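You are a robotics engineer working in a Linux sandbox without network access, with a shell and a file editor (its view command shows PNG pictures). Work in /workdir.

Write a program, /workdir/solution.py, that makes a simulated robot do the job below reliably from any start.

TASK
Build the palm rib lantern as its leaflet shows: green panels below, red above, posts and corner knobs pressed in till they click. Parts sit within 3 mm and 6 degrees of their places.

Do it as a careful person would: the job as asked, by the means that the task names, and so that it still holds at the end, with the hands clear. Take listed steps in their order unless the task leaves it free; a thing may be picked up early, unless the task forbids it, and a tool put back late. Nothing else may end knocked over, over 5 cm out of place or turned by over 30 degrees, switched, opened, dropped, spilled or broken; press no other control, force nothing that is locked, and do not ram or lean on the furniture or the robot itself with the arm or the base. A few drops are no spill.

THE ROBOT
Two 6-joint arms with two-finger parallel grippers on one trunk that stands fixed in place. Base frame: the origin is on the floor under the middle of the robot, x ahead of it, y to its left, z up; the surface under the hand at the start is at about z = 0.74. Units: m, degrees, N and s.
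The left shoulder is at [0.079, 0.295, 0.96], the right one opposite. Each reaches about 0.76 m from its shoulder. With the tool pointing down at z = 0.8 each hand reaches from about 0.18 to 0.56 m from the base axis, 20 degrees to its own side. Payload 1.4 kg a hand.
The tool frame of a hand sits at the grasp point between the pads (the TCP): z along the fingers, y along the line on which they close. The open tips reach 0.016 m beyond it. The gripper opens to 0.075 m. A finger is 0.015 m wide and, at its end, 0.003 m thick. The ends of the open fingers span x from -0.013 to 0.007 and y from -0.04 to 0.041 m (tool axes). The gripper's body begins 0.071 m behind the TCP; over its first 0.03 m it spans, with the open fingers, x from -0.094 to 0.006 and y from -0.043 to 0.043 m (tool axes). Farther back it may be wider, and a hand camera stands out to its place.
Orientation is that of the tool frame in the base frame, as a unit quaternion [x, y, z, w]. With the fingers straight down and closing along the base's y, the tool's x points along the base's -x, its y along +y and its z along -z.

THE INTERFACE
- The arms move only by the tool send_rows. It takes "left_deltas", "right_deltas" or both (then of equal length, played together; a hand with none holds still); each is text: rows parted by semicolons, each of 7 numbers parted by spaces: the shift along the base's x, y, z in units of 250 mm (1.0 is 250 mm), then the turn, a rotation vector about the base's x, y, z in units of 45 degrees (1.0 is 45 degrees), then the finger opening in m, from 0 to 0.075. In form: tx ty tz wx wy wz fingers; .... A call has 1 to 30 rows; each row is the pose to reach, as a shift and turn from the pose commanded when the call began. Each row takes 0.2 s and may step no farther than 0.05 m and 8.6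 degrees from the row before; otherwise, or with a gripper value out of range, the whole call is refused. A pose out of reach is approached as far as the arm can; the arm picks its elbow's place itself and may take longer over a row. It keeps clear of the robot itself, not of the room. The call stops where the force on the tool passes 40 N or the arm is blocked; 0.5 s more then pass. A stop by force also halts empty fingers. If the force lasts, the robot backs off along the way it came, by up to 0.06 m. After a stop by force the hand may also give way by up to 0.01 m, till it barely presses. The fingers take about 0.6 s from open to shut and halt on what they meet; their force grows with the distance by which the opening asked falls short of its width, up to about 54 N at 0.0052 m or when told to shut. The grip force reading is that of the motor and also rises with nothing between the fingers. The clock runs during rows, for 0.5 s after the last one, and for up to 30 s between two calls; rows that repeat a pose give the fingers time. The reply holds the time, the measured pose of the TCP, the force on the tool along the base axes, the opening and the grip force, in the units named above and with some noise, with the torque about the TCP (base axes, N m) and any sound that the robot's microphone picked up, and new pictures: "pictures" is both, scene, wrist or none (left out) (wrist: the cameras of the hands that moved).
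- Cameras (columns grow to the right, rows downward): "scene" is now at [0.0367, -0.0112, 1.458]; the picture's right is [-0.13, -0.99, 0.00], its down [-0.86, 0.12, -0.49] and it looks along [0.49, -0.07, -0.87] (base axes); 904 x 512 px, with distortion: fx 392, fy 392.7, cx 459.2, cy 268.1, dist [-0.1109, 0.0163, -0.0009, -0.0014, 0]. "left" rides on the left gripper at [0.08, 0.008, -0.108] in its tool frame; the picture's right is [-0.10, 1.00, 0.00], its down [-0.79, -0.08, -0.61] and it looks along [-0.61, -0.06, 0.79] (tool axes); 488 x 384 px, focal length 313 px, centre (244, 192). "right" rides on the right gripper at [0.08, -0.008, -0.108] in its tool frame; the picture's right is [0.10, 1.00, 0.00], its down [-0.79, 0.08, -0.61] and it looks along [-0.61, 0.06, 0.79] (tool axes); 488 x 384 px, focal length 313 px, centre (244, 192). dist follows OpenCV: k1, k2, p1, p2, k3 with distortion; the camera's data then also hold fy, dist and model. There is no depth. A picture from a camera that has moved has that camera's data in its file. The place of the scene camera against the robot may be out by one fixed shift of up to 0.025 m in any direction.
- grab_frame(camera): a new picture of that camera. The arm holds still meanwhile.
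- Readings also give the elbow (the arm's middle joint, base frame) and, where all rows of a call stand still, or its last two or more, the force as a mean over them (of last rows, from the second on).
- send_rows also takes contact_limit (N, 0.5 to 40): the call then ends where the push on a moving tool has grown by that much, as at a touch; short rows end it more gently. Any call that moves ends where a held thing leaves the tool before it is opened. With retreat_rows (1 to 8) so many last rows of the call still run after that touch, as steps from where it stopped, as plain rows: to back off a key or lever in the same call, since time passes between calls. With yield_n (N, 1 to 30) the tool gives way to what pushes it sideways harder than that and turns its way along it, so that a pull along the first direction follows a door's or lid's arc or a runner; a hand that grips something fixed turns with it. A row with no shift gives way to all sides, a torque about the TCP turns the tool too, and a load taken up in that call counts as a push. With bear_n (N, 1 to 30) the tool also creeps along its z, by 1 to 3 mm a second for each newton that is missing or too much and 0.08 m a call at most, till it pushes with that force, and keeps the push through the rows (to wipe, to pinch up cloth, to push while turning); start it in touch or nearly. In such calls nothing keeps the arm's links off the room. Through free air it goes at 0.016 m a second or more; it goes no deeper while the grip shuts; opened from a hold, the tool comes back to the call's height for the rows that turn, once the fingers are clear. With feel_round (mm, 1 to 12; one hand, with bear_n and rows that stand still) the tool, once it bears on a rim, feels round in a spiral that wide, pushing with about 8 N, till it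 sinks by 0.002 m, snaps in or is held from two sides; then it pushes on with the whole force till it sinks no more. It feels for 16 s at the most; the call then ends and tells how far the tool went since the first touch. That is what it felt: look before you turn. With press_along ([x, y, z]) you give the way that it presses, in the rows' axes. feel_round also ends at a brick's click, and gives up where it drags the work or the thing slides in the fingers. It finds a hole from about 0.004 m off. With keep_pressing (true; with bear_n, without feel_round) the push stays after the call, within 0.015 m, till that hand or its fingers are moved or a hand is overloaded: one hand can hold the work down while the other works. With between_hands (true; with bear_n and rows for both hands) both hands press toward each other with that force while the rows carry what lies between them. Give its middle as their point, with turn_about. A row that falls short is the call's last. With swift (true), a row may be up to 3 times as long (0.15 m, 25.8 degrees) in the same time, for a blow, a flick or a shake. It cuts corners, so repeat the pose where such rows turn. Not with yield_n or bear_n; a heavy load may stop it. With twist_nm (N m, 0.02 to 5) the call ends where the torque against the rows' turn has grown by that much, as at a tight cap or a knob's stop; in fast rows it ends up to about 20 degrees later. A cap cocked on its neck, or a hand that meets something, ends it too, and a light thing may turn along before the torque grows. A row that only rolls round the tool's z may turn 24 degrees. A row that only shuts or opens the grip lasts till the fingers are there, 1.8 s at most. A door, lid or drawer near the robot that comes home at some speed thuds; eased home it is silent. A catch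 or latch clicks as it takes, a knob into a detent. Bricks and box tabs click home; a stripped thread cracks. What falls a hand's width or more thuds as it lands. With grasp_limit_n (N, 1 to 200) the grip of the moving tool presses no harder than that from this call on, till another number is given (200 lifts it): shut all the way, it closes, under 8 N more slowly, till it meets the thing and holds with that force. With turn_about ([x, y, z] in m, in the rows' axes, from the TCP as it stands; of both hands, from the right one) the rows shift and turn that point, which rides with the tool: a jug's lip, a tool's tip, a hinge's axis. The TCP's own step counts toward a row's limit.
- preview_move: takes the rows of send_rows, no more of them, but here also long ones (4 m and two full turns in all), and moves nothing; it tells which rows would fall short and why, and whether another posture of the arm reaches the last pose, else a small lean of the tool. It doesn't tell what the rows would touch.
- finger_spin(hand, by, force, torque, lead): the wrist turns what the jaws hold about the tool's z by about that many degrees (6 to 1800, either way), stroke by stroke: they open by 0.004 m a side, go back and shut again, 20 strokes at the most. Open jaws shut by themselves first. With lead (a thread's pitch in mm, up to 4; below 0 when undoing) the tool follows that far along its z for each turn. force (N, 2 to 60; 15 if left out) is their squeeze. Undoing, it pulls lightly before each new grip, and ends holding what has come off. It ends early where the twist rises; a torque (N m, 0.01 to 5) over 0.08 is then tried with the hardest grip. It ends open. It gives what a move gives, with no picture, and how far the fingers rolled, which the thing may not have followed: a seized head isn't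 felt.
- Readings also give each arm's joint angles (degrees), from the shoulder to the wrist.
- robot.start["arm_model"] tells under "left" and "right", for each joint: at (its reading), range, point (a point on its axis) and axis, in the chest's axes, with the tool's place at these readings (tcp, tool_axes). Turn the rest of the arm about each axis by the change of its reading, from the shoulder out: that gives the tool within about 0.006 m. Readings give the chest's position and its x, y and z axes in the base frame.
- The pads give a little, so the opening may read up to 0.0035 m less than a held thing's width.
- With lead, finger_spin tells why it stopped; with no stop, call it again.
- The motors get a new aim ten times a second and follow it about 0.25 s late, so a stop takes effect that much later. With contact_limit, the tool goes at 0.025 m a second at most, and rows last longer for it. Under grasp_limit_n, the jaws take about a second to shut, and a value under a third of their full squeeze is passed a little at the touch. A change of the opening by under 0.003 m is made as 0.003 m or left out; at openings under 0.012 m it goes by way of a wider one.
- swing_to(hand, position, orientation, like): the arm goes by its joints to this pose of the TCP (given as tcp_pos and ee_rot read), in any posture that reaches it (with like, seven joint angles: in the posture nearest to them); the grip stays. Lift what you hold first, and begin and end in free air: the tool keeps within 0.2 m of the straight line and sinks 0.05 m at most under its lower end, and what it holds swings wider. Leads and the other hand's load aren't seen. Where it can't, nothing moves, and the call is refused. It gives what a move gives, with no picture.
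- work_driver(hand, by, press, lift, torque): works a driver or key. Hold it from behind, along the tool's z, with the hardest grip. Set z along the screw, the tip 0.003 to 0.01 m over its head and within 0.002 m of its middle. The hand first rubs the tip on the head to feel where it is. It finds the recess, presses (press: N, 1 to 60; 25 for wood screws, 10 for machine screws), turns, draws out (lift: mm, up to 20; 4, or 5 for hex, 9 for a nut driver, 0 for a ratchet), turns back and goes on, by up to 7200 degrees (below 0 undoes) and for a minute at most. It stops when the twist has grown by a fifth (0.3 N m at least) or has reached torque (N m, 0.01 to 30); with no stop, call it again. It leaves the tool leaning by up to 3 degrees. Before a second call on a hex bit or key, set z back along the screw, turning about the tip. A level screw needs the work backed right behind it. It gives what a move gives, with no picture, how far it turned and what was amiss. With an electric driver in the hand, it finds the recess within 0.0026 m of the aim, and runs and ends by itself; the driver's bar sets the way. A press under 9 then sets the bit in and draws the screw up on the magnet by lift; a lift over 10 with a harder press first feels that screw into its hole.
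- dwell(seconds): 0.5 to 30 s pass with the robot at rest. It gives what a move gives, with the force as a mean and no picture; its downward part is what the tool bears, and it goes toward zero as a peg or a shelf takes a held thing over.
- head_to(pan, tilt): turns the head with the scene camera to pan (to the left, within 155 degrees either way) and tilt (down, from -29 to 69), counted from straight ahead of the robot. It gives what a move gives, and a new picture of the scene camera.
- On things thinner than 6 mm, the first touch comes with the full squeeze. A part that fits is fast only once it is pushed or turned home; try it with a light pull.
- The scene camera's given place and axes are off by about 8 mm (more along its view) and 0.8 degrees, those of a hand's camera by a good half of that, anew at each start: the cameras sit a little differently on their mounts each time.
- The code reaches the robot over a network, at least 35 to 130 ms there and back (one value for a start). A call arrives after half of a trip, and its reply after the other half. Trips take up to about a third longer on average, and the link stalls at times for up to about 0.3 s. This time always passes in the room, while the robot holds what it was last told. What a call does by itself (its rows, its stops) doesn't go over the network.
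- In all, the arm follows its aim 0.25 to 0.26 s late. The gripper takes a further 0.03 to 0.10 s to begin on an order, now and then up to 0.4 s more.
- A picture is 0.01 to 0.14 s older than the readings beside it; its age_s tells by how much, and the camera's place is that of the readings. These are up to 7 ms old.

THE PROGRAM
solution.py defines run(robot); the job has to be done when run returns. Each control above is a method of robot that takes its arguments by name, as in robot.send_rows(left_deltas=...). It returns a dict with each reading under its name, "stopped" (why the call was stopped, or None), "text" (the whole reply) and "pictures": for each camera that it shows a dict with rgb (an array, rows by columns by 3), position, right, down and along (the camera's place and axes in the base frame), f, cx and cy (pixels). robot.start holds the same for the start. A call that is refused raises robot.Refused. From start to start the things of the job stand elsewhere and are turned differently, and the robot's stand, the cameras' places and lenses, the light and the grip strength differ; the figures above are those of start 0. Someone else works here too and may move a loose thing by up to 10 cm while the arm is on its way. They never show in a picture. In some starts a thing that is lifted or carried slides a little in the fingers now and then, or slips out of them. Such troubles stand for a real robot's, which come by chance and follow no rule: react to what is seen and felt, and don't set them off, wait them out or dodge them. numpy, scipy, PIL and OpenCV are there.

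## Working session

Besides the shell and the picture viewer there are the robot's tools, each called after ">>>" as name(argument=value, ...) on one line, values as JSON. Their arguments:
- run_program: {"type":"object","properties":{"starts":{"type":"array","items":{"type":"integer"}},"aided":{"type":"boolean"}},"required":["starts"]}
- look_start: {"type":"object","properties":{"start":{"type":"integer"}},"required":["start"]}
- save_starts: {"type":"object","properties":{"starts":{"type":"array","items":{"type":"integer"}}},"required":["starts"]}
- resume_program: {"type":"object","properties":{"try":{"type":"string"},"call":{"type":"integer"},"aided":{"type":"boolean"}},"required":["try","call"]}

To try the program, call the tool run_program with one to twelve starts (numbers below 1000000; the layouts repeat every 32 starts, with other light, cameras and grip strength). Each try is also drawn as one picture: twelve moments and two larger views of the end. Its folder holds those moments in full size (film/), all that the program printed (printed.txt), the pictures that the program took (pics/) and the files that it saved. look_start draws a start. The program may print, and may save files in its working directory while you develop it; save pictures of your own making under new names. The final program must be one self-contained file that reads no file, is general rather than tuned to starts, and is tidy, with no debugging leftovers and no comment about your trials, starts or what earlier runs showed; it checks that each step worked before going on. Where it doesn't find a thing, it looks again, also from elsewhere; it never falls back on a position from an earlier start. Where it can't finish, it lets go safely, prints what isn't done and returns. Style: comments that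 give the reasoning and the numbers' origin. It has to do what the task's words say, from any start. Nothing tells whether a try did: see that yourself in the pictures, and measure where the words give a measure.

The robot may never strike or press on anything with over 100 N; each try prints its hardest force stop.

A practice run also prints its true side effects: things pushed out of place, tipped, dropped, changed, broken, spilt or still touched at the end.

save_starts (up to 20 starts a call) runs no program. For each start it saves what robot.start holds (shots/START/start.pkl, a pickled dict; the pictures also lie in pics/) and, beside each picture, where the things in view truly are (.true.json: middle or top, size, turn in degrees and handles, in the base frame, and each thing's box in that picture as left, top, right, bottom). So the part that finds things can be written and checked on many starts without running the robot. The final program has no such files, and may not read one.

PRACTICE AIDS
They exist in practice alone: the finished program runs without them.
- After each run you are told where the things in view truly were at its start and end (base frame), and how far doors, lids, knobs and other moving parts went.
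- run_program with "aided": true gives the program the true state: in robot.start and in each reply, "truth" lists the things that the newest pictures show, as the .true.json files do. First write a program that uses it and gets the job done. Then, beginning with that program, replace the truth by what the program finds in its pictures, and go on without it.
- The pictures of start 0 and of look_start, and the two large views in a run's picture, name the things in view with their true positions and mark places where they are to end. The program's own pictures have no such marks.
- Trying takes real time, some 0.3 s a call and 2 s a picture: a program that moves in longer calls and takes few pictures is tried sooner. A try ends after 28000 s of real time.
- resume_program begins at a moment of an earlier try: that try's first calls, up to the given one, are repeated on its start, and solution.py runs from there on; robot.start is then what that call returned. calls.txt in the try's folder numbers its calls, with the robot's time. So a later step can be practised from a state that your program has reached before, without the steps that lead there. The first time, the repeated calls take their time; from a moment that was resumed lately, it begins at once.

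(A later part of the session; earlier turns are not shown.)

```bash
cd /workdir; cat src/p6*.py
```

```text
# ------------------------------------------------------------------------- looking at the bench

AREA = ((0.14, 0.80), (-0.72, 0.62))  # all of the table that the hands can reach
# How far the parts may stand off the middle of their seats.
IN_SEAT = {PANEL_RACK: spread([1 * MM, 0.6 * MM, 0.1 * MM], [1.2, 0.1, 0.3]), POST_RACK: spread(0.3 * MM, 0.3),
           BASE: spread([0.7 * MM, 0.7 * MM, 1.5 * MM], 0.7)}


class Seat:
    """A place for a kind of part, on a parent or on the table.

    entry is how far over it the part first meets something, and clicks whether it is pressed home.
    """

    def __init__(self, kind, parent, local, entry=0.0, clicks=False):
        self.kind, self.parent, self.local, self.entry, self.clicks = kind, parent, local, entry, clicks

    @property
    def pose(self):
        return self.local if self.parent is None else self.parent.pose @ self.local


class Bench(World):
    """The robot at its table: it finds the kit, calibrates the arms and keeps track of all parts."""

    def __init__(self, robot):
        super().__init__()
        self.robot = robot
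        self.arms = [Arm(self, side) for side in SIDES]
        self.arms[0].other, self.arms[1].other = self.arms[::-1]
        # The scene camera's stated errors, with the lean of the robot's stand on top.
        self.head = Camera(self, spread([15 * MM, 15 * MM, 20 * MM], 1.1))
        self.parts = []  # all that lies on the table or stands in a rack, and the racks
        self.lost = []  # those that are not where they were thought to be
        self.dropped = set()  # those that may have fallen over, till it has been seen how they lie
        self.seats = []  # in the racks and in the lantern
        self.unclicked = {}  # parts that stand loose in the lantern, and how often each has been pressed
        self.empty_places = []  # where a close look has shown no thing of a kind, whatever the scene camera says
        self.sounds, self.faults = [], []
        self.wall = self.overview = self.shots = None
        self.base = self.add(BASE)
        self.lose(self.base)

    def call(self, name, **arguments):
        reply = getattr(self.robot, name)(**arguments)
        for arm in self.arms:
            if arm.side + "_tcp_pos" in reply:
                arm.take_readings(reply)
        self.sounds.append(reply.get("heard", ""))
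        return reply

    def park(self):
        """Swings the hands aside, the outer one first; one that holds a part only if something is missing."""
        for arm in sorted(self.arms, key=lambda arm: -arm.pose[1, 3] * arm.sign):
            if not arm.held or self.lost:
                arm.park()

    def take_picture(self, camera):
        name = "scene" if camera is self.head else camera.arm.side
        picture = Picture(self.call("grab_frame", camera=name)["pictures"][name])
        if camera is self.head:
            camera.given = picture.given
        else:  # a picture's axes are given more finely than the tool's, but its place has an offset of its own
            camera.arm.take_pose(camera.arm.read_pose[:3, 3], (picture.given @ inverse(camera.given))[:3, :3], camera.arm.read)
        picture.blinds = np.vstack([arm.blinds() for arm in self.arms if arm is not camera.arm])
        return picture

    def look(self, cameras, *wanted):
        """Takes pictures and fits the things to them, the large and steady ones first.

        Returns for each of the wanted things whether it is there, or None where it is hidden.
        A thing is believed to have shifted or gone only after a pause and a second look.
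        """
        steady = [thing for thing in self.of_kind(BASE, FRAME, POST_RACK, PANEL_RACK) if not isinstance(thing.parent, Arm)]
        first = [thing for thing in wanted if thing.kind in FINGERS.values() or thing in steady]
        for again in (False, True):
            self.shots = [(self.take_picture(camera), camera) for camera in cameras]
            before, found = self.snapshot(), {}
            for thing in dict.fromkeys(first + steady + list(wanted)):
                if thing in self.things and thing in wanted:
                    found[thing] = self.recognise(thing)
                elif thing in self.things:
                    # A corner of a thing that was not aimed at is easily mistaken, so it is not searched for.
                    self.fit_shots(thing, enough=0.8, doubt=4)
            if again or not {"shifted", "gone"} & set(found.values()):
                return [None if found.get(thing) is None else found[thing] != "gone" for thing in wanted]
            self.restore(before)
            self.call("dwell", seconds=1)

    def fit_shots(self, thing, **options):
        return np.array([self.observe(thing, *shot, **options) for shot in self.shots], float)

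    def mishaps(self, thing):
        """Moves a thing's estimate, in turn, to each of the ways in which it may have shifted."""
        before, holder = self.snapshot(), thing.parent
        held = isinstance(holder, Arm)
        if held or holder is self.base:
            # A post's long edges fit wherever it has slid to, so each height is tried by itself.
            for slide in np.arange(0, 0.031, 0.005):
                self.restore(before)
                if held:
                    pads = holder.pose @ shift(*GRIP_POINT)
                    thing.local = shift(*-slide * pads[2, :3] * [1, 0, 1]) @ thing.local
                    thing.loosen_about(pads, spread([3 * MM, 0.4 * MM, 3 * MM], [2, 6, 2]))
                else:  # a part in the lantern is guided, so can only stand too high
                    thing.local = shift(z=slide + 0.005) @ thing.local
                    thing.loosen(spread([0, 0, 2.5 * MM], 0))
                yield
        else:
            (holder or thing).let_slide(0.012, 8)
            yield

    def recognise(self, thing):
        """Fits a thing in the last pictures: it is 'there', 'shifted' or 'gone', or hidden (None)."""
        before, height = self.snapshot(), thing.pose[2, 3]
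        shares = self.fit_shots(thing)
        shown = ~np.isnan(shares)
        if not shown.any():
            return None
        held, share = isinstance(thing.parent, Arm), shares[shown].mean()
        # Pale wood before pale wood shows half of its edges; an empty place shows a third at the most.
        best = max(share + 0.08, 0.7), "there" if shares[shown].max() >= 0.4 else "gone", self.snapshot()
        if share < (0.92 if held else 0.8) and thing in self.parts:
            self.restore(before)
            if self.vouched_for(thing):
                return "there"
            for _ in self.mishaps(thing):
                share = np.nan_to_num(self.fit_shots(thing))[shown].mean()
                if share > best[0] and (held or thing.pose[2, 3] > height - 4 * MM) and self.plain_to_see(thing):
                    best = share, "shifted", self.snapshot()
            self.restore(best[2])
        return best[1]

    def plain_to_see(self, thing):
        """Whether a loose part shows its colour in the last pictures; a sliver of edges fits almost anywhere."""
        loose = thing.parent is None and thing is not self.base
        return not loose or max(self.evidence(thing, *shot) or 0 for shot in self.shots) > 0.3

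    def vouched_for(self, thing):
        """Whether a base, of which only a sliver may show, has its posts or its frame where they belong."""
        witnesses = [part for part in self.things if part.parent is thing is self.base and part.kind in (POST, FRAME)]
        shares = np.array([self.fit_shots(part, enough=2, doubt=4) for part in witnesses])
        return not np.isnan(shares).all() and np.nanmean(shares) > 0.7  # one post alone can fit by the wrong ribs

    def of_kind(self, *kinds):
        return [thing for thing in self.parts if thing.kind in kinds]

    def add(self, kind, local=np.eye(4), deviations=np.zeros(6), parent=None):
        self.parts.append(Thing(self, kind, local, deviations, parent))
        return self.parts[-1]

    def lose(self, thing, dropped=False):
        if thing not in self.lost:
            self.lost.append(thing)
            self.things.remove(thing)
        if thing.kind in (LYING if dropped else RACKED):
            self.dropped.add(thing)

    def free_seats(self, kind, in_lantern):
        """The empty seats for a kind of part, either in the lantern or in its rack."""
        def taken(seat):
            return any(thing.parent is seat.parent and (thing.kind is kind or not in_lantern)
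                       and length(thing.local[:2, 3] - seat.local[:2, 3]) < 0.02 for thing in self.things)

        return [seat for seat in self.seats if seat.kind is kind and (seat.parent is self.base) == in_lantern and not taken(seat)]

    def back_in_seat(self, part, picture, camera):
        """Whether a lost part shows in its rack, or in the seat over which it was lost; it is then put there."""
        under = [seat for seat in self.free_seats(part.kind, True) if length(seat.pose[:2, 3] - part.pose[:2, 3]) < 0.02]
        for seat in self.free_seats(part.kind, False) + under:
            if seat.parent not in self.lost and (self.evidence(seat, picture, camera) or 0) > 0.25:
                part.put(seat.parent, seat.local, IN_SEAT[seat.parent.kind])
                self.things.append(part)
                if seat.clicks:
                    self.unclicked[part] = 0
                return True
        return False

    def find_on_table(self, thing, picture, camera, area, enough):
        """Whether a lost thing shows on the table, turned as nearly as can be as it was; it is then put there."""
        kind, contents = thing.kind, [part for part in self.things if part.parent is thing]
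        over = thing in self.dropped
        rests = fallen(kind) if over else turn("z", yaw_of(thing.pose)) @ upright(kind)
        shunned = [place for missed, place in self.empty_places if missed is kind and camera is self.head]
        others = [other for other in self.things if other not in contents]
        thing.kind, self.things = filled(kind, [(part.kind, part.local) for part in contents]), others + [thing]
        found = self.locate(thing, rests, picture, camera, area, 0.55 if over else enough, shunned)
        # How a fallen part lies shows only from close by, so the scene camera merely tells where to look.
        found = found and not (over and camera is self.head)
        thing.kind, self.things = kind, others + [thing] * found + contents
        return found

    def search_picture(self, picture, camera, area=AREA, clear_only=False):
        """Looks for the lost things.  Three quarters of a thing's edges can fit on another thing, so
        clear finds come first."""
        for enough, thing in itertools.product([0.85] if clear_only else [0.85, 0.55], self.lost[:]):
            if thing in self.lost and (self.back_in_seat(thing, picture, camera)
                                       or self.find_on_table(thing, picture, camera, area, enough)):
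                self.lost.remove(thing)

    def survey(self):
        """Finds the kit with the scene camera, with both arms out of the way."""
        self.park()
        self.call("head_to", pan=0, tilt=62)
        picture = self.overview = self.take_picture(self.head)
        rack = self.find_rack(PANEL_RACK, PANELS[GREEN], PANEL_SLOTS, picture)
        for slot in PANEL_SLOTS:
            self.add(self.weave(rack.pose @ slot, picture), slot, IN_SEAT[PANEL_RACK], rack)
            self.seats += [Seat(kind, rack, slot, SLOT_DEPTH) for kind in PANELS.values()]
        rack = self.find_rack(POST_RACK, POST, POST_SLOTS, picture)
        for slot in POST_SLOTS:
            self.add(POST, slot, IN_SEAT[POST_RACK], rack)
            self.seats.append(Seat(POST, rack, slot, SLOT_DEPTH))
        for kind in [FRAME, ROOF, CUP, CANDLE] + [KNOB] * 4:
            self.lose(self.add(kind))
        self.search_picture(picture, self.head, clear_only=True)
        self.fence(picture)
        Thing(self, DECK_FRONT, np.eye(4), np.zeros(6))  # no sooner: the camera's place was too little known

    def find_rack(self, kind, contents, slots, picture):
        rack = self.add(filled(kind, [(contents, slot) for slot in slots]))
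        if not self.locate(rack, upright(kind), picture, self.head, AREA):
            raise Trouble(f"the {kind.name} is not to be seen")
        rack.kind = kind
        return rack

    def weave(self, pose, picture):
        """The kind of the panel at this pose, by the colour of its weave."""
        points = carry(inverse(self.head.pose) @ pose, np.array(box(range(-36, 37, 4), [0], range(26, 44, 3))) * MM)
        green, red = (share.mean() for share in picture.shares_at(points, GREEN, RED))
        if max(green, red) < 0.15:
            raise Trouble("a slot of the panel rack shows no weave")
        return PANELS[GREEN if green > red else RED]

    def fence(self, picture):
        """Puts a wall where the bare table ends behind the kit: at the leaflet and at others' things.

        The table is scanned along rays from under the camera, as that is where tall things seem to lie.
        """
        xs, slopes, eye = np.arange(0.38, 0.90, 0.005), np.arange(-1.0, 1.0, 0.012), self.head.pose[:3, 3]
        ys = eye[1] + np.outer(xs - eye[0], slopes)
        points = carry(inverse(self.head.pose), shift(xs[:, None], ys, TABLE)[..., :3, 3])
        layers = np.stack([picture.shares[BLUE], 1.0 - picture.covered(self.things, self.head.pose)])
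        blue, shown = picture.shares_at(points, 0, 1, layers=layers)
        strange, found = shown * (1 - blue), np.full(len(slopes), len(xs) - 1)
        for i in range(len(xs) - 14, 3, -1):
            found[(blue[i - 4:i].mean(0) > 0.5) & (strange[i:i + 14].mean(0) > 0.85)] = i
        # The leaflet's foot is missed at its corners and behind the posts, so an end also counts
        # for 6 cm to either side, unless the table is seen to go on there.
        nearest = [found[max(j - 7, 0):j + 8].min() for j in range(len(slopes))]
        ends = [i if strange[i:i + 5, j].max() > 0.75 or blue[i:i + 10, j].mean() < 0.25 else found[j]
                for j, i in enumerate(nearest)]
        blocks, first = [], 0
        for j in range(1, len(slopes) + 1):
            if j == len(slopes) or np.ptp(ends[first:j + 1]) > 2:
                i = min(ends[first:j])
                x, span = xs[i] / MM, (ys[i, first] / MM - 4, ys[i, j - 1] / MM + 4)
                if x < 820:  # the leaflet leans back by more than 25 degrees
                    blocks += [block((x, x + 100), span, (0, 60)), block((x + 25, x + 125), span, (60, 280))]
                first = j
        kind = obstacle("wall", blocks or [block((900, 1000), (-600, 600), (0, 280))])
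        self.wall = self.wall or Thing(self, kind, shift(z=TABLE), np.zeros(6))
        self.wall.kind = kind

    def bare(self, points, ignoring=()):
        """Whether the last overview shows bare table at the points, or one of the ignored things."""
        picture = self.overview
        layers = np.maximum(picture.shares[BLUE], cv2.dilate(picture.covered(ignoring, self.head.pose), np.ones((5, 5))))
        return picture.shares_at(carry(inverse(self.head.pose), points), 0, layers=layers[None])[0] > 0.5

    def views(self, arm, target, distances, pitches=(-15, 45), aside=0.0, count=400):
        """Random true joint angles from which the arm's camera sees the target clear of the fingers."""
        def draw(low, high):
            return self.rng.uniform(low, high, count)

        heading = np.degrees(np.arctan2(target[1] - arm.sign * SHOULDER[1], target[0] - SHOULDER[0]))
        axes = pointing(heading + draw(-65, 65), draw(*pitches)) @ turn("x", draw(-15, 15))
        mount = arm.camera.given @ arm.camera.error
        # The fingers fill the picture's lower half, so the target is put about 14 degrees above its middle.
        rays = np.c_[draw(-aside, aside), -0.25 + draw(0, aside / 2), np.ones(count)]
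        aims = carry(mount, draw(*distances)[:, None] * unit(rays))
        joints = arm.joints_at(shift(*target) @ axes @ shift(*-aims.T))
        return joints[arm.room(joints) > 8]

    def calibrate(self, arm):
        """Shows the arm's camera the large parts from postures as unlike as can be."""
        arm.other.park()
        targets = [thing for thing in self.of_kind(BASE, FRAME, POST_RACK, PANEL_RACK) if thing not in self.lost
                   and (thing.kind is BASE or arm.sign * thing.pose[1, 3] > 0)]
        targets.sort(key=lambda thing: thing.kind is not BASE)
        visited, seen = [], 0
        for target in (targets * 14)[:14]:
            # At first the hand may be 4 cm from where it is thought to be.
            margin = 0.055 if seen < 2 else 0.03
            views = self.views(arm, target.pose[:3, 3] + 0.02 * Z, (0.2, 0.3))
            novelty = np.min([length(views - joints) for joints in visited], 0) if visited else -length(views[:, 4:] - [90, 0])
            views = views[np.argsort(-novelty)[:60]]
            views = views[arm.gaps(views) >= margin] if len(views) else views
            if not len(views):
                continue
            visited.append(views[0])
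            try:
                arm.travel(views[0], margin)
            except Trouble as trouble:
                print(f"Trouble: {trouble}.")
                continue
            self.shots = [(self.take_picture(arm.camera), arm.camera)]
            # The fingers, seen a few times, tie the camera to the tool.
            for finger in arm.fingers * (seen < 3):
                self.fit_shots(finger)
            # All else rests on these fits, so only good ones are learnt from.
            if self.fit_shots(target, enough=0.85)[0] >= 0.85:
                seen += 1
                for thing in self.of_kind(BASE, FRAME, POST_RACK, PANEL_RACK):
                    if thing is not target and thing not in self.lost:
                        self.fit_shots(thing, enough=0.85, doubt=4)
                if seen >= 3:
                    self.search_picture(*self.shots[0], clear_only=True)
            if seen == 7:
                break
        if seen < 5:
            raise Trouble(f"the {arm.side} hand's camera does not find the kit")
```

```bash
cd /workdir; cat src/p7*.py
```

```text
# ------------------------------------------------------------------------------ choosing a grip

STANDOFF = 0.085  # from this far back the open hand's camera sees a part whole


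def holds(points, pitches, best_pitch, width, play, cost=0.0, frame=np.eye(4)):
    """A family of grips: the tool's poses in the part's frame, their costs, widths and openings.

    points are where on the part the pads may close, across its y axis, with the fingers pitched as
    in pointing(); best_pitch is the pitch that suits the part's seat.  width lies between the pads,
    and play is how much wider they open.  Sizes are given in millimetres, in the frame that is given
    or else in the part's own.
    """
    rows = np.array([(*point, pitch, rank) for rank, point in enumerate(points) for pitch in pitches], float)
    return (frame @ shift(*rows[:, :3].T * MM) @ pointing(0, rows[:, 3]) @ shift(*-GRIP_POINT),
            cost + np.minimum(((rows[:, 3] - best_pitch) / 15) ** 2, 12) + 0.2 * rows[:, 4],
            np.full(len(rows), width * MM), np.full(len(rows), (width + play) * MM))


def righting_holds(aside, height, width, play):
    """Grips on a part that lies.  To stand it up the hand swings by 90 degrees, all that the table
    leaves to it.  They lie a little aside of the part's axis, so that the fingertips clear the table."""
    return [holds([(-side * aside, 0, height)], pitches, 0, width, play, cost=-5)
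            for side, pitches in ((1, (58, 64, 70, 80, 95, 115)), (-1, (-42, -46, -52, -60, -75, -90)))]


def flat_holds(kind, heading, places, pitches, width, clear):
    """Grips from above across a long part that lies, at places along it from its middle and with the
    fingertips' lowest corner so far clear of the table."""
    frame = inverse(LYING[kind]) @ turn("z", heading)
    depths = 8 * (np.cos(np.radians(pitches)) + np.abs(np.sin(np.radians(pitches))))
    return [holds([(x, 0, clear + depth) for x in places], [pitch], 10, width, 14, frame=frame)
            for pitch, depth in zip(pitches, depths)]


class Handling:
    """How a kind of part is held and put in.

    The shutting pads may tip it on its edge by one of the leans, which adds to the hand's reach.
    It is first brought to hover over its seat's mouth, higher than it can have slid down between
    the pads, and may be let go as far over the seat as one of the drops.
    """

    def __init__(self, *families, squeeze=200, leans=(0,), hover=18, drops=(0,)):
        self.grips, self.costs, self.widths, self.openings = map(np.concatenate, zip(*families))
        self.squeeze, self.hover, self.drops = squeeze, hover * MM, np.array(drops) * MM
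        self.leans = shift(z=15 * MM) @ turn("x", leans) @ shift(z=-15 * MM)
        self.lean_costs = np.abs(leans) / 5


# At 22 degrees the hand follows a lower panel farthest down between the posts.
PANEL_HOLDS = holds([(0, 0, 53)], range(-10, 61, 5), 22, 6, 22)
HANDLING = {
    # The base is too wide for the hand, which takes it between the recess and an outer face.
    BASE: Handling(holds([(0, 49.2, 27.5), (0, -49.2, 27.5)], range(0, 41, 5), 12, 51.6, 14)),
    # Where there is no room round the cup, its wall is pinched; the flat pads span 2 mm of its curve.
    CUP: Handling(holds([(0, 0, 20)], range(-45, 56, 5), 12, 44.6, 20),
                  holds([(0, 19.8, 20), (0, -19.8, 20)], range(0, 41, 10), 20, 5, 14, cost=8),
                  squeeze=12, leans=(0, 10, -10), drops=(0, 3)),
    CANDLE: Handling(holds([(0, 0, 35)], range(-45, 56, 5), 12, 36, 20), *righting_holds(0, 33, 36, 20),
                     squeeze=25, leans=(0, 10, -10)),
    # At 10 degrees the fingertips are right under the wrist, which is best for pressing.
    POST: Handling(holds([(0, 0, 105), (0, 0, 92), (0, 0, 120)], range(0, 71, 5), 12, 18, 16),
                   *righting_holds(4, 105, 18, 16), hover=36),
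    # The rack's slots let a panel lean by 9 degrees, and each degree adds 4 mm to the reach.
    PANELS[GREEN]: Handling(PANEL_HOLDS, leans=(0, 7, -7), drops=range(0, 50, 8)),
    PANELS[RED]: Handling(PANEL_HOLDS, leans=(0, 7, -7), drops=range(0, 20, 8)),
    FRAME: Handling(holds([(0, 57.35, 10.5), (0, -57.35, 10.5)], range(-10, 41, 5), 8, 35.3, 22)),
    # Grips off the middle are for a knob that stands close behind a rack, or at the end of the reach.
    # There the camera all but touches the table, and the centre of the knob's dome is kept 2.5 mm
    # inside the pads' ends, from which it would be squeezed out.
    KNOB: Handling(holds([(0, 0, 13), (0, 0, 16), (0, 0, 19)], range(-45, 51, 5), 12, 20.6, 18),
                   holds([(4, 0, 17)], range(0, 41, 5), 12, 20.6, 18, cost=2),
                   holds([(-2.5, 0, 17), (-1, 0, 19), (0.5, 0, 21)], range(50, 57), 12, 20.6, 11, cost=1),
                   *righting_holds(3, 13, 20.6, 14),
                   leans=(0, 10, -10, 20, -20, 25, -25, 30, -30), drops=(0, 3, 6)),
    ROOF: Handling(holds([(0, 0, 42)], range(-45, 61, 5), 12, 21, 24)),
}
# A fallen post or panel is picked up near one end, which leaves room for the other hand to take it over.
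PICKING_UP = {POST: Handling(*flat_holds(POST, 0, (-40, -55), range(-20, 51, 10), 18, 3),
                             *flat_holds(POST, 180, [52], range(-20, 11, 10), 18, 3))}
PICKING_UP.update({kind: Handling(*flat_holds(kind, 0, [42], range(-20, 31, 10), PANEL_HEIGHT, 2),
                                  *flat_holds(kind, 180, [42], range(-20, 31, 10), PANEL_HEIGHT, 2))
                   for kind in PANELS.values()})


def spins(kind):
    """The turns that leave a kind of part as it was."""
    return turn("z", np.arange(0, 360, 360 / (kind.turns or 24)))


def backed(tool, distances):
    return tool[..., None, :, :] @ shift(z=-np.asarray(distances))


def raised(tool, heights):
    return shift(z=heights) @ tool[..., None, :, :]


def posture_costs(arm, paths):
    """For paths (..., n, 4, 4) of the tool: small where all joints stay far from their ends."""
    joints = arm.joints_at(paths)
    room = arm.room(joints).min(-1)
    twisted = np.nan_to_num((joints[..., 0, 4] - 90) ** 2 / 50 ** 2 + joints[..., 0, 5] ** 2 / 110 ** 2)
    costs = np.where(room > 1, (np.maximum(22 - room, 0) / 10) ** 2 + twisted, np.inf)
    for stop in arm.stops:
        # The squared difference of two sets of axes is about twice the squared angle between them.
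        unlike = (((paths - stop)[..., :3, :] / [0.4, 0.4, 0.4, 0.03]) ** 2).sum((-1, -2)).min(-1)
        costs = costs + 5 * np.exp(-unlike / 2)
    return costs


def gap_cost(gap):
    """The hand arrives within about 2 mm, so less room than that is no room."""
    return np.inf if gap < 2.5 * MM else (max(0.012 - gap, 0) / 0.006) ** 2


def press_cost(arm, tool, opening):
    """A press takes a command up to 10 cm beyond the tool, which the robot must still think possible.

    Posts click at a command for 28 N at the most.
    """
    read = arm.as_read(arm.joints_at(tool))
    command = read + arm.strain(-28 * Z, read)
    return 6 * max(step_up(arm.leeway(command[None], opening)[0], 0, -0.03), step_up(joint_room(command), 0, -5))


def cheapest(bounds, extra, limit=np.inf):
    """The least of bound + extra(index) over an array of bounds, with its index and extra's result."""
    best = (limit, None, None)
    for flat in np.argsort(bounds, axis=None):
        index = np.unravel_index(flat, bounds.shape)
        if bounds[index] >= best[0] - 0.15:
            break
        cost, result = extra(index, best[0] - bounds[index])
        if bounds[index] + cost < best[0]:
            best = (bounds[index] + cost, index, result)
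    return best


def choose(arms, part, seats, limit=np.inf, turning=True, ways=HANDLING):
    """The best way to take a part and put it on one of the seats, or None if none is under the limit.

    A plan holds the part, the arm, the tool's pose in the part's frame before the pads shut (take)
    and after (grip), the seat as turned for this grip, and how high over it the part is let go (drop).
    Without turning, the part ends on the seat as it is given.  A part that is held keeps its grip.
    """
    handling, turns = ways[part.kind], spins(part.kind)
    top = seats[0].entry + handling.hover
    grips, costs, widths, held = handling.grips, handling.costs, handling.widths, isinstance(part.parent, Arm)
    if held:
        arms, grips, costs, widths = [part.parent], inverse(part.local)[None], np.zeros(1), [part.parent.held_width]
    elif not turning:
        grips, costs, turns = np.vstack(turns[:, None] @ grips), np.tile(costs, len(turns)), turns[:1]
    tipped = np.vstack(turns @ handling.leans[:, None])
    takes = part.pose @ tipped @ grips[:, None]
    puts = (np.array([seat.pose for seat in seats])[:, None] @ turns)[None] @ grips[:, None, None]
    ways_in = backed(takes, np.linspace(0, STANDOFF, 5))
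    ways_up = raised(takes, [0.015, 0.035])
    ways_down = raised(puts, np.linspace(0, top, 4))
    take_bounds = np.array([posture_costs(arm, np.concatenate([ways_in, ways_up], -3)) for arm in arms])
    take_bounds = np.zeros((1, 1, 1)) if held else take_bounds + np.repeat(handling.lean_costs, len(turns))
    put_bounds = np.array([posture_costs(arm, ways_down) for arm in arms])

    def both_ends(index, limit):
        arm, grip = arms[index[0]], index[1]
        width, opening = widths[grip % len(widths)], handling.openings[grip % len(widths)]

        def gap(poses, opening, skip=()):
            """Brushing what lies under the hand does no harm, so room below it counts fourfold."""
            joints = arm.joints_at(poses)
            least = arm.gaps(joints, opening, skip, others=arm.PARKED).min() if arm.room(joints).min() > 0 else 0.0
            if not 0 < least < 0.012:
                return least
            return min(4 * least, arm.gaps(joints, opening, skip, others=arm.PARKED, higher=9 * MM).min())

        def take_cost(k, _):
            if held:
                return 0.0, None
            cost = gap_cost(gap(ways_in[grip][k], opening, [part]))
            return cost + gap_cost(gap(ways_up[grip][k], width, [part])) / 4 if cost < np.inf else cost, None

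        def put_cost(k, _):
            best = (np.inf, 0.0)
            for drop in handling.drops:
                if drop / 0.02 < best[0]:
                    tool = shift(z=drop) @ puts[grip][k]
                    path = np.vstack([raised(tool, np.linspace(0, top - drop, 6)), backed(tool, [0.02, 0.04])])
                    best = min(best, (drop / 0.02 + gap_cost(gap(path, width + 8 * MM, [part])), drop))
            pressed = seats[k[0]].clicks and best[0] < np.inf
            return best[0] + (press_cost(arm, puts[grip][k], width) if pressed else 0), best[1]

        def sifted(bounds, poses, opening):
            """Rules out, all at once, the poses at which the hand would be inside something."""
            bounds, left = bounds.copy(), bounds < limit + bounds.min()
            if left.any():
                bounds[left] += np.where(arm.gaps(arm.joints_at(poses[left]), opening, [part], others=arm.PARKED) > 0, 0, np.inf)
            return bounds

        bounds = take_bounds[index] if held else sifted(take_bounds[index], takes[grip], opening)
        take, spin, _ = cheapest(bounds, take_cost, limit + take_bounds[index].min())
        if spin is None:
            return np.inf, None
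        bounds = sifted(put_bounds[index], shift(z=handling.drops[-1]) @ puts[grip], width + 8 * MM)
        put, where, drop = cheapest(bounds, put_cost, limit + put_bounds[index].min())
        if where is None:
            return np.inf, None
        goal, turned = seats[where[0]], turns[spin[0] % len(turns)]
        seat = Seat(goal.kind, goal.parent, goal.local @ turns[where[1]] @ inverse(turned), goal.entry, goal.clicks)
        plan = SimpleNamespace(part=part, arm=arm, take=tipped[spin] @ grips[grip], grip=turned @ grips[grip],
                               width=width, opening=opening, seat=seat, drop=drop)
        return take + put - take_bounds[index].min() - put_bounds[index].min(), plan

    cost, _, plan = cheapest(costs + take_bounds.min(2) + put_bounds.min((2, 3)), both_ends, limit)
    if plan:
        plan.cost = cost
    return plan
```

```bash
cd /workdir; cat src/p8*.py
```

```text
# ------------------------------------------------------------------------- taking and putting

def foot_of(kind):
    """A dozen points round a part's lower end."""
    foot = kind.cloud[kind.cloud[:, 2] < 0.02]
    return foot[::len(foot) // 12]


class Worker(Bench):
    """Takes parts and puts them in their seats."""

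    def expect(self, cameras, *things):
        """Looks at things and gives up the first that is missing; a holder comes before its contents."""
        things = [thing for thing in things if thing]
        for thing, there in zip(things, self.look(cameras, *things)):
            if there is False:
                if not isinstance(thing.parent, Arm):
                    # What is missed twice in one place may well be there, but no longer standing.
                    place = thing.pose[:3, 3]
                    again = any(kind is thing.kind and length(place - other) < 0.05 for kind, other in self.empty_places)
                    self.lose(thing, dropped=again or tilt_of(thing.pose) > 45)
                    self.empty_places.append((thing.kind, place))
                    if thing.kind in RACKED:  # more likely seen badly than gone
                        cameras[0].arm.stops.append(cameras[0].arm.pose)
                raise Trouble(f"the {thing.kind.name} is not where it was")

    def best_view(self, arm, marks, elevation=35, avoid=None, others=None):
        """True joint angles from which the arm's camera sees most of the marks (points), or None.

        From 35 degrees above, heights still show well and the table lies behind the marks.
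        avoid is another camera's place: the two should look across each other's line of sight.
        """
        target = marks.mean(0)
        views = self.views(arm, target, (0.2, 0.4), (45 - elevation, 110 - elevation), 0.4, 1200)
        views = views[arm.apart(views, others) > 0.025]
        cameras = arm.pose_at(views) @ arm.camera.given
        sights = unit(cameras[:, :3, 3] - target)
        costs = length(cameras[:, :3, 3] - target) / 0.1 + np.maximum(25 - arm.room(views), 0) / 20
        costs += ((np.degrees(np.arcsin(sights[:, 2])) - elevation) / 26) ** 2
        if avoid is not None:
            costs += 4 * (sights @ unit(avoid - target)) ** 2
        things, blinds = [thing for thing in self.things if thing.parent is not arm], arm.other.blinds()
        own = [SimpleNamespace(kind=kind, pose=shift(y=side * 0.0375)) for side, kind in FINGERS.items()]

        def hindrance(index, limit):
            eye, to_tool = cameras[index][:3, 3], arm.camera.given @ inverse(cameras[index])
            hidden = first_hits(own, arm.camera.given[:3, 3], carry(to_tool, marks))[0] < 1
            if 6 * hidden.mean() < limit:
                hidden |= (first_hits(things, eye, marks)[0] < 0.96) | behind_balls(blinds, eye, marks)
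            if 6 * hidden.mean() > limit or arm.gaps(views[index], 0.075, others=others)[0] < 0.025:
                return np.inf, None
            return 6 * hidden.mean(), views[index]

        return cheapest(np.where(costs.argsort().argsort() < 150, costs, np.inf), hindrance)[2]

    # ---- taking

    def approach(self, plan):
        """Brings the open hand round the part, looking on the way."""
        arm, part = plan.arm, plan.part
        planned, loose = part.pose, part.parent if part.parent in self.parts else part
        loose.let_slide(1 * MM, 0.3)
        arm.travel(arm.joints_at(backed(part.pose @ plan.take, [STANDOFF])[0]), grip=plan.opening)
        for distance in (0.03, 0, None):
            self.expect([arm.camera], part)
            if length(part.pose[:3, 3] - planned[:3, 3]) > 0.012:
                raise Trouble(f"the {part.kind.name} has been moved")
            if distance is not None:
                arm.glide(backed(part.pose @ plan.take, [distance])[0])
        tight = plan.cost > 4  # such a grip has little room, or lies at the end of the reach
        arm.settle(part.pose @ plan.take, GRIP_POINT[None], (0.7 if tight else 1.2) * MM, tries=4 if tight else 2)

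    def seize(self, plan):
        """Shuts the hand on the part, which from then on rides with it."""
        arm, part = plan.arm, plan.part
        arm.set_grip(0, grasp_limit_n=HANDLING[part.kind].squeeze)
        # The pads centre the part and square it up; its place between them stays as it was.
        pads = shift(*GRIP_POINT)
        off = twist_of(inverse(arm.pose @ pads) @ part.pose @ plan.take @ pads)
        part.put(arm, pads @ nudge(off * [1, 0, 1, 0, 1, 0]) @ inverse(plan.grip @ pads), np.zeros(6))
        part.loosen_about(arm.pose @ pads, spread([1 * MM, 0.4 * MM, 1 * MM], [1, 1.5, 1]))
        arm.held, arm.held_width = part, plan.width
        arm.check_hold()

    def lift(self, arm):
        """Draws the held part straight up till it is free."""
        poses = raised(arm.pose, np.arange(0.02, 0.2, 0.01))
        joints = arm.joints_at(poses)
        joints = joints[np.cumprod(arm.room(joints) > 0) > 0]
        if not len(joints):
            raise Trouble(f"the {arm.held.kind.name} is too far out to be lifted")
        gaps = arm.gaps(joints, load=arm.load())
        arm.glide(poses[np.argmax(np.minimum(gaps, 0.02) - 1e-4 * np.arange(len(gaps)))], step=0.006)

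    def hand_across(self, giver):
        """Passes a post or a panel that was picked up flat to the other hand, which takes it as from the rack.

        The hands meet in a V over the table's middle, higher than all things.
        """
        part = giver.held
        if part.kind is POST:
            alike, family = spins(POST), holds([(0, 0, 120)], [15], 15, 18, 16)
        else:
            alike = np.vstack([spins(part.kind), spins(part.kind) @ shift(z=PANEL_HEIGHT * MM) @ turn("y", 180)])
            family = holds([(-10, 0, 53)], [20], 20, 6, 22)
        (grip,), _, (width,), (opening,) = family
        # Of the four ways round that look alike, one has the giver above the part and at its far end.
        tools = alike @ inverse(part.local)
        way = np.argmax(10 * tools[:, 0, 3] - giver.sign * tools[:, 1, 2])
        x, z, yaw, pitch, lean = np.array(box((0.38, 0.42, 0.46), (1.0, 1.04), (-30, 0, 30), (15, 30, 45), (35, 45, 55))).T
        places = shift(x, 0, z) @ turn("z", yaw) @ turn("y", -pitch) @ turn("x", lean * giver.sign) @ shift(z=0.02 - grip[2, 3])
        costs = 0
        for arm, tool in ((giver, tools[way]), (giver.other, grip)):
            gaps = arm.gaps(np.nan_to_num(arm.joints_at(places @ tool)), skip=[part], others=arm.PARKED)
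            costs = costs + posture_costs(arm, backed(places @ tool, [0, STANDOFF])) + 10 * step_up(gaps, 0.04, 0.01)
        giver.travel(giver.joints_at(places[np.argmin(costs)] @ tools[way]))
        self.measure_held(giver, None, [giver.camera])
        plan = SimpleNamespace(part=part, arm=giver.other, take=inverse(alike[way]) @ grip, grip=grip,
                               width=width, opening=opening, cost=0)
        self.approach(plan)
        self.seize(plan)
        giver.held = None
        giver.set_grip(0.075)
        giver.glide(backed(giver.pose, [STANDOFF])[0], step=0.008)

    # ---- putting

    def over(self, plan, heights):
        """The tool's poses that hold the part so high over its seat."""
        return shift(z=heights) @ plan.seat.pose @ inverse(plan.part.local)

    def measure_held(self, arm, parent, cameras):
        """Looks at the held part, which may have slid and swung between the pads, and at what it goes into."""
        part = arm.held
        part.loosen_about(arm.pose @ shift(*GRIP_POINT), spread([1.5 * MM, 0.1 * MM, 1.5 * MM], [0.3, 1.5, 0.3]))
        if parent:
            parent.let_slide(0.3 * MM, 0.2)
        in_hand, in_place = self.look(cameras, part, parent or part)
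        if parent and in_place is False:
            self.lose(parent)
            raise Trouble(f"the {parent.kind.name} is not where it was")
        if parent and in_hand is False:
            raise Trouble(f"the {part.kind.name} has shifted in the hand")

    def bring(self, plan):
        """Carries the part to over its seat.  Returns the cameras that can watch it go in."""
        arm, other, hover = plan.arm, plan.arm.other, HANDLING[plan.part.kind].hover
        top = plan.seat.entry + hover
        arm.travel(arm.joints_at(self.over(plan, top)))
        marks = carry(plan.part.pose, foot_of(plan.part.kind))
        way = arm.joints_at(np.vstack([self.over(plan, np.linspace(0, top, 3)), backed(self.over(plan, plan.drop), [0.04])]))
        view = self.best_view(other, np.vstack([marks, marks - hover * Z]), avoid=arm.camera.pose[:3, 3],
                              others=np.nan_to_num(way))
        if view is None:
            return [arm.camera]
        other.travel(view, grip=0.075)
        return [arm.camera, other.camera]

    def height(self, plan):
        return plan.part.pose[2, 3] - plan.seat.pose[2, 3]

    def lower(self, plan, height, push=0.0, aside=None):
        """Lets the part down to a height over its seat; returns the height that it has got to.

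        With aside (x, y), it is first raised off what it rests on, and comes down that far to the side.
        """
        start = self.height(plan)
        rise = np.zeros(0) if aside is None else start + np.array([0, 2, 3, 3, 3, 3]) * MM
        fall = np.linspace(np.r_[start, rise][-1], height, 4 + int(min(abs(start - height) / MM, 20 - len(rise))))
        poses = self.over(plan, np.r_[rise, fall, [height] * 4])
        if aside is not None:
            poses[2:, :2, 3] += aside
        plan.arm.shiver(poses, 0.45, push)
        return self.height(plan)

    def slide_in(self, plan):
        """Lowers the part by stages, short ones at the mouth; False if it does not find its way in.

        The arm gives 0.4 N per millimetre that it is kept from going, so a stage presses but lightly.
        The mouths catch a part from 1.5 mm off, so six tries that far round the aim double the range.
        """
        entry = plan.seat.entry
        stages = [entry - depth * MM for depth in (5, 15, 25, 35, 65, 100) if entry - depth * MM > plan.drop + 2 * MM]
        asides = [None, *ring(1.5 * MM, 0, sides=6)[[0, 2, 4, 1, 3, 5], :2]]
        for height in stages + [plan.drop]:
            allowed = height + (3 * MM if height > entry - 6 * MM else 5 * MM)
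            if not any(self.lower(plan, height, aside=aside) < allowed for aside in asides):
                # A panel is in its grooves only below the pegs and the flare, 30 mm down.
                if self.height(plan) > entry - (0.03 if plan.part.kind in PANELS.values() else 0.007):
                    return False
                self.lower(plan, height, push=6)
        if not plan.drop:
            self.lower(plan, 0, push=2.5)
        return True

    def back_up(self, plan):
        plan.arm.glide(self.over(plan, plan.seat.entry + HANDLING[plan.part.kind].hover), step=0.006)

    def insert(self, plan, cameras):
        """Lines the part up over its seat in two steps, with a look before each, and lets it down."""
        arm, entry = plan.arm, plan.seat.entry
        for _ in range(4):
            for height, within in ((entry + 6 * MM, 2 * MM), (entry + 3 * MM, 0.6 * MM)):
                self.measure_held(plan.arm, plan.seat.parent, cameras)
                arm.settle(self.over(plan, height), carry(plan.part.local, foot_of(plan.part.kind)), within)
            if self.height(plan) < entry + 7 * MM and self.slide_in(plan):
                return
            print(f"The {plan.part.kind.name} hangs {self.height(plan) / MM:.0f} mm over its seat.")
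            self.back_up(plan)
        raise Trouble(f"the {plan.part.kind.name} does not go into its seat")

    def press(self, plan, since):
        """Presses ever harder till a snap is heard after the given call.

        The push leans a little towards the lantern's middle, so that the base cannot tip over its edge.
        """
        way = unit(-Z + 0.08 * unit((plan.seat.parent.pose[:3, 3] - plan.seat.pose[:3, 3]) * [1, 1, 0]))

        def clicked():
            return any("snap" in sound or "click" in sound for sound in self.sounds[since:])

        for force in (16, 22, 28, 34, 40):
            if clicked():
                break
            plan.arm.glide(self.over(plan, 0))
            if not plan.arm.pulse(force * way):
                break
        return clicked()

    def press_home(self, plan, cameras, since):
        """Presses a post or a knob in and lets go.  One that has not clicked is taken afresh later."""
        presses = self.unclicked.pop(plan.part, 0) + 1
        if not self.press(plan, since):
            self.unclicked[plan.part] = presses
            plan.arm.glide(self.over(plan, 0))
            self.measure_held(plan.arm, self.base, cameras)
            if self.height(plan) > plan.seat.entry - 3 * MM:
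                self.back_up(plan)
                raise Trouble(f"the {plan.part.kind.name} has missed its seat")
        self.release(plan)

    def release(self, plan):
        """Opens the hand and draws it back; the part is taken to stand in its seat."""
        arm, part, seat = plan.arm, plan.part, plan.seat
        arm.glide(self.over(plan, max(self.height(plan), 0)))  # unstrained, so that the hand does not spring
        if seat.parent:
            part.put(seat.parent, seat.local, IN_SEAT[BASE])
        else:
            part.put(None, shift(*(part.pose - seat.pose)[:2, 3]) @ seat.pose, np.zeros(6))
            part.let_slide(3 * MM, 3)
        arm.held = None
        arm.set_grip(arm.held_width + 8 * MM)
        arm.glide(backed(arm.pose, [0.04])[0], step=0.008)

    def leave(self, plan, cameras):
        """Lets go of a part that has no click, and looks whether it is down in its seat.

        Lifted out again it could jam and take the lantern along, so it is only ever pushed on down.
        """
        for attempt in range(3):
            self.release(plan)
            self.expect(cameras, plan.seat.parent, plan.part)
            # The edges of a panel's rails, 7 mm apart, can be taken for each other; the frame will tell.
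            if self.height(plan) < (8 if plan.part.kind in PANELS.values() else 5) * MM:
                return
            if attempt == 2 or self.height(plan) < plan.drop:
                break
            plan.arm.glide(plan.part.pose @ plan.grip, step=0.008)
            self.seize(plan)
            self.lower(plan, plan.drop, push=6)
        self.faults.append(f"a {plan.part.kind.name} seems to stand {self.height(plan) / MM:.0f} mm too high")

    def put(self, plan):
        """Puts the held part in its seat."""
        cameras = self.bring(plan)
        since = len(self.sounds)
        self.insert(plan, cameras)
        if plan.seat.clicks:
            self.press_home(plan, cameras, since)
        else:
            self.leave(plan, cameras)

    def set_down(self, plan):
        """Puts the held part on the table, where a millimetre does not matter.

        The base is slid there: held by one side, it is too heavy to be lifted.
        """
        arm, part = plan.arm, plan.part
        if part is not self.base:
            arm.travel(arm.joints_at(self.over(plan, HANDLING[part.kind].hover)))
            self.measure_held(arm, None, [arm.camera])
        arm.glide(self.over(plan, plan.drop + (1 if part is self.base else 4) * MM), step=0.008)
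        self.lower(plan, plan.drop, push=0 if plan.drop else 1.5)
        self.release(plan)
        self.expect([arm.camera], part)

    def carry_out(self, plan):
        arm, part = plan.arm, plan.part
        arm.other.park()
        if arm.held is None:
            in_lantern = part.parent is self.base
            self.approach(plan)
            self.seize(plan)
            if in_lantern:
                return self.press_home(plan, [arm.camera], len(self.sounds))
            if part is not self.base:
                self.lift(arm)
        if plan.seat.parent:
            self.put(plan)
        elif part.kind in PICKING_UP:
            self.hand_across(arm)
        else:
            self.set_down(plan)
```

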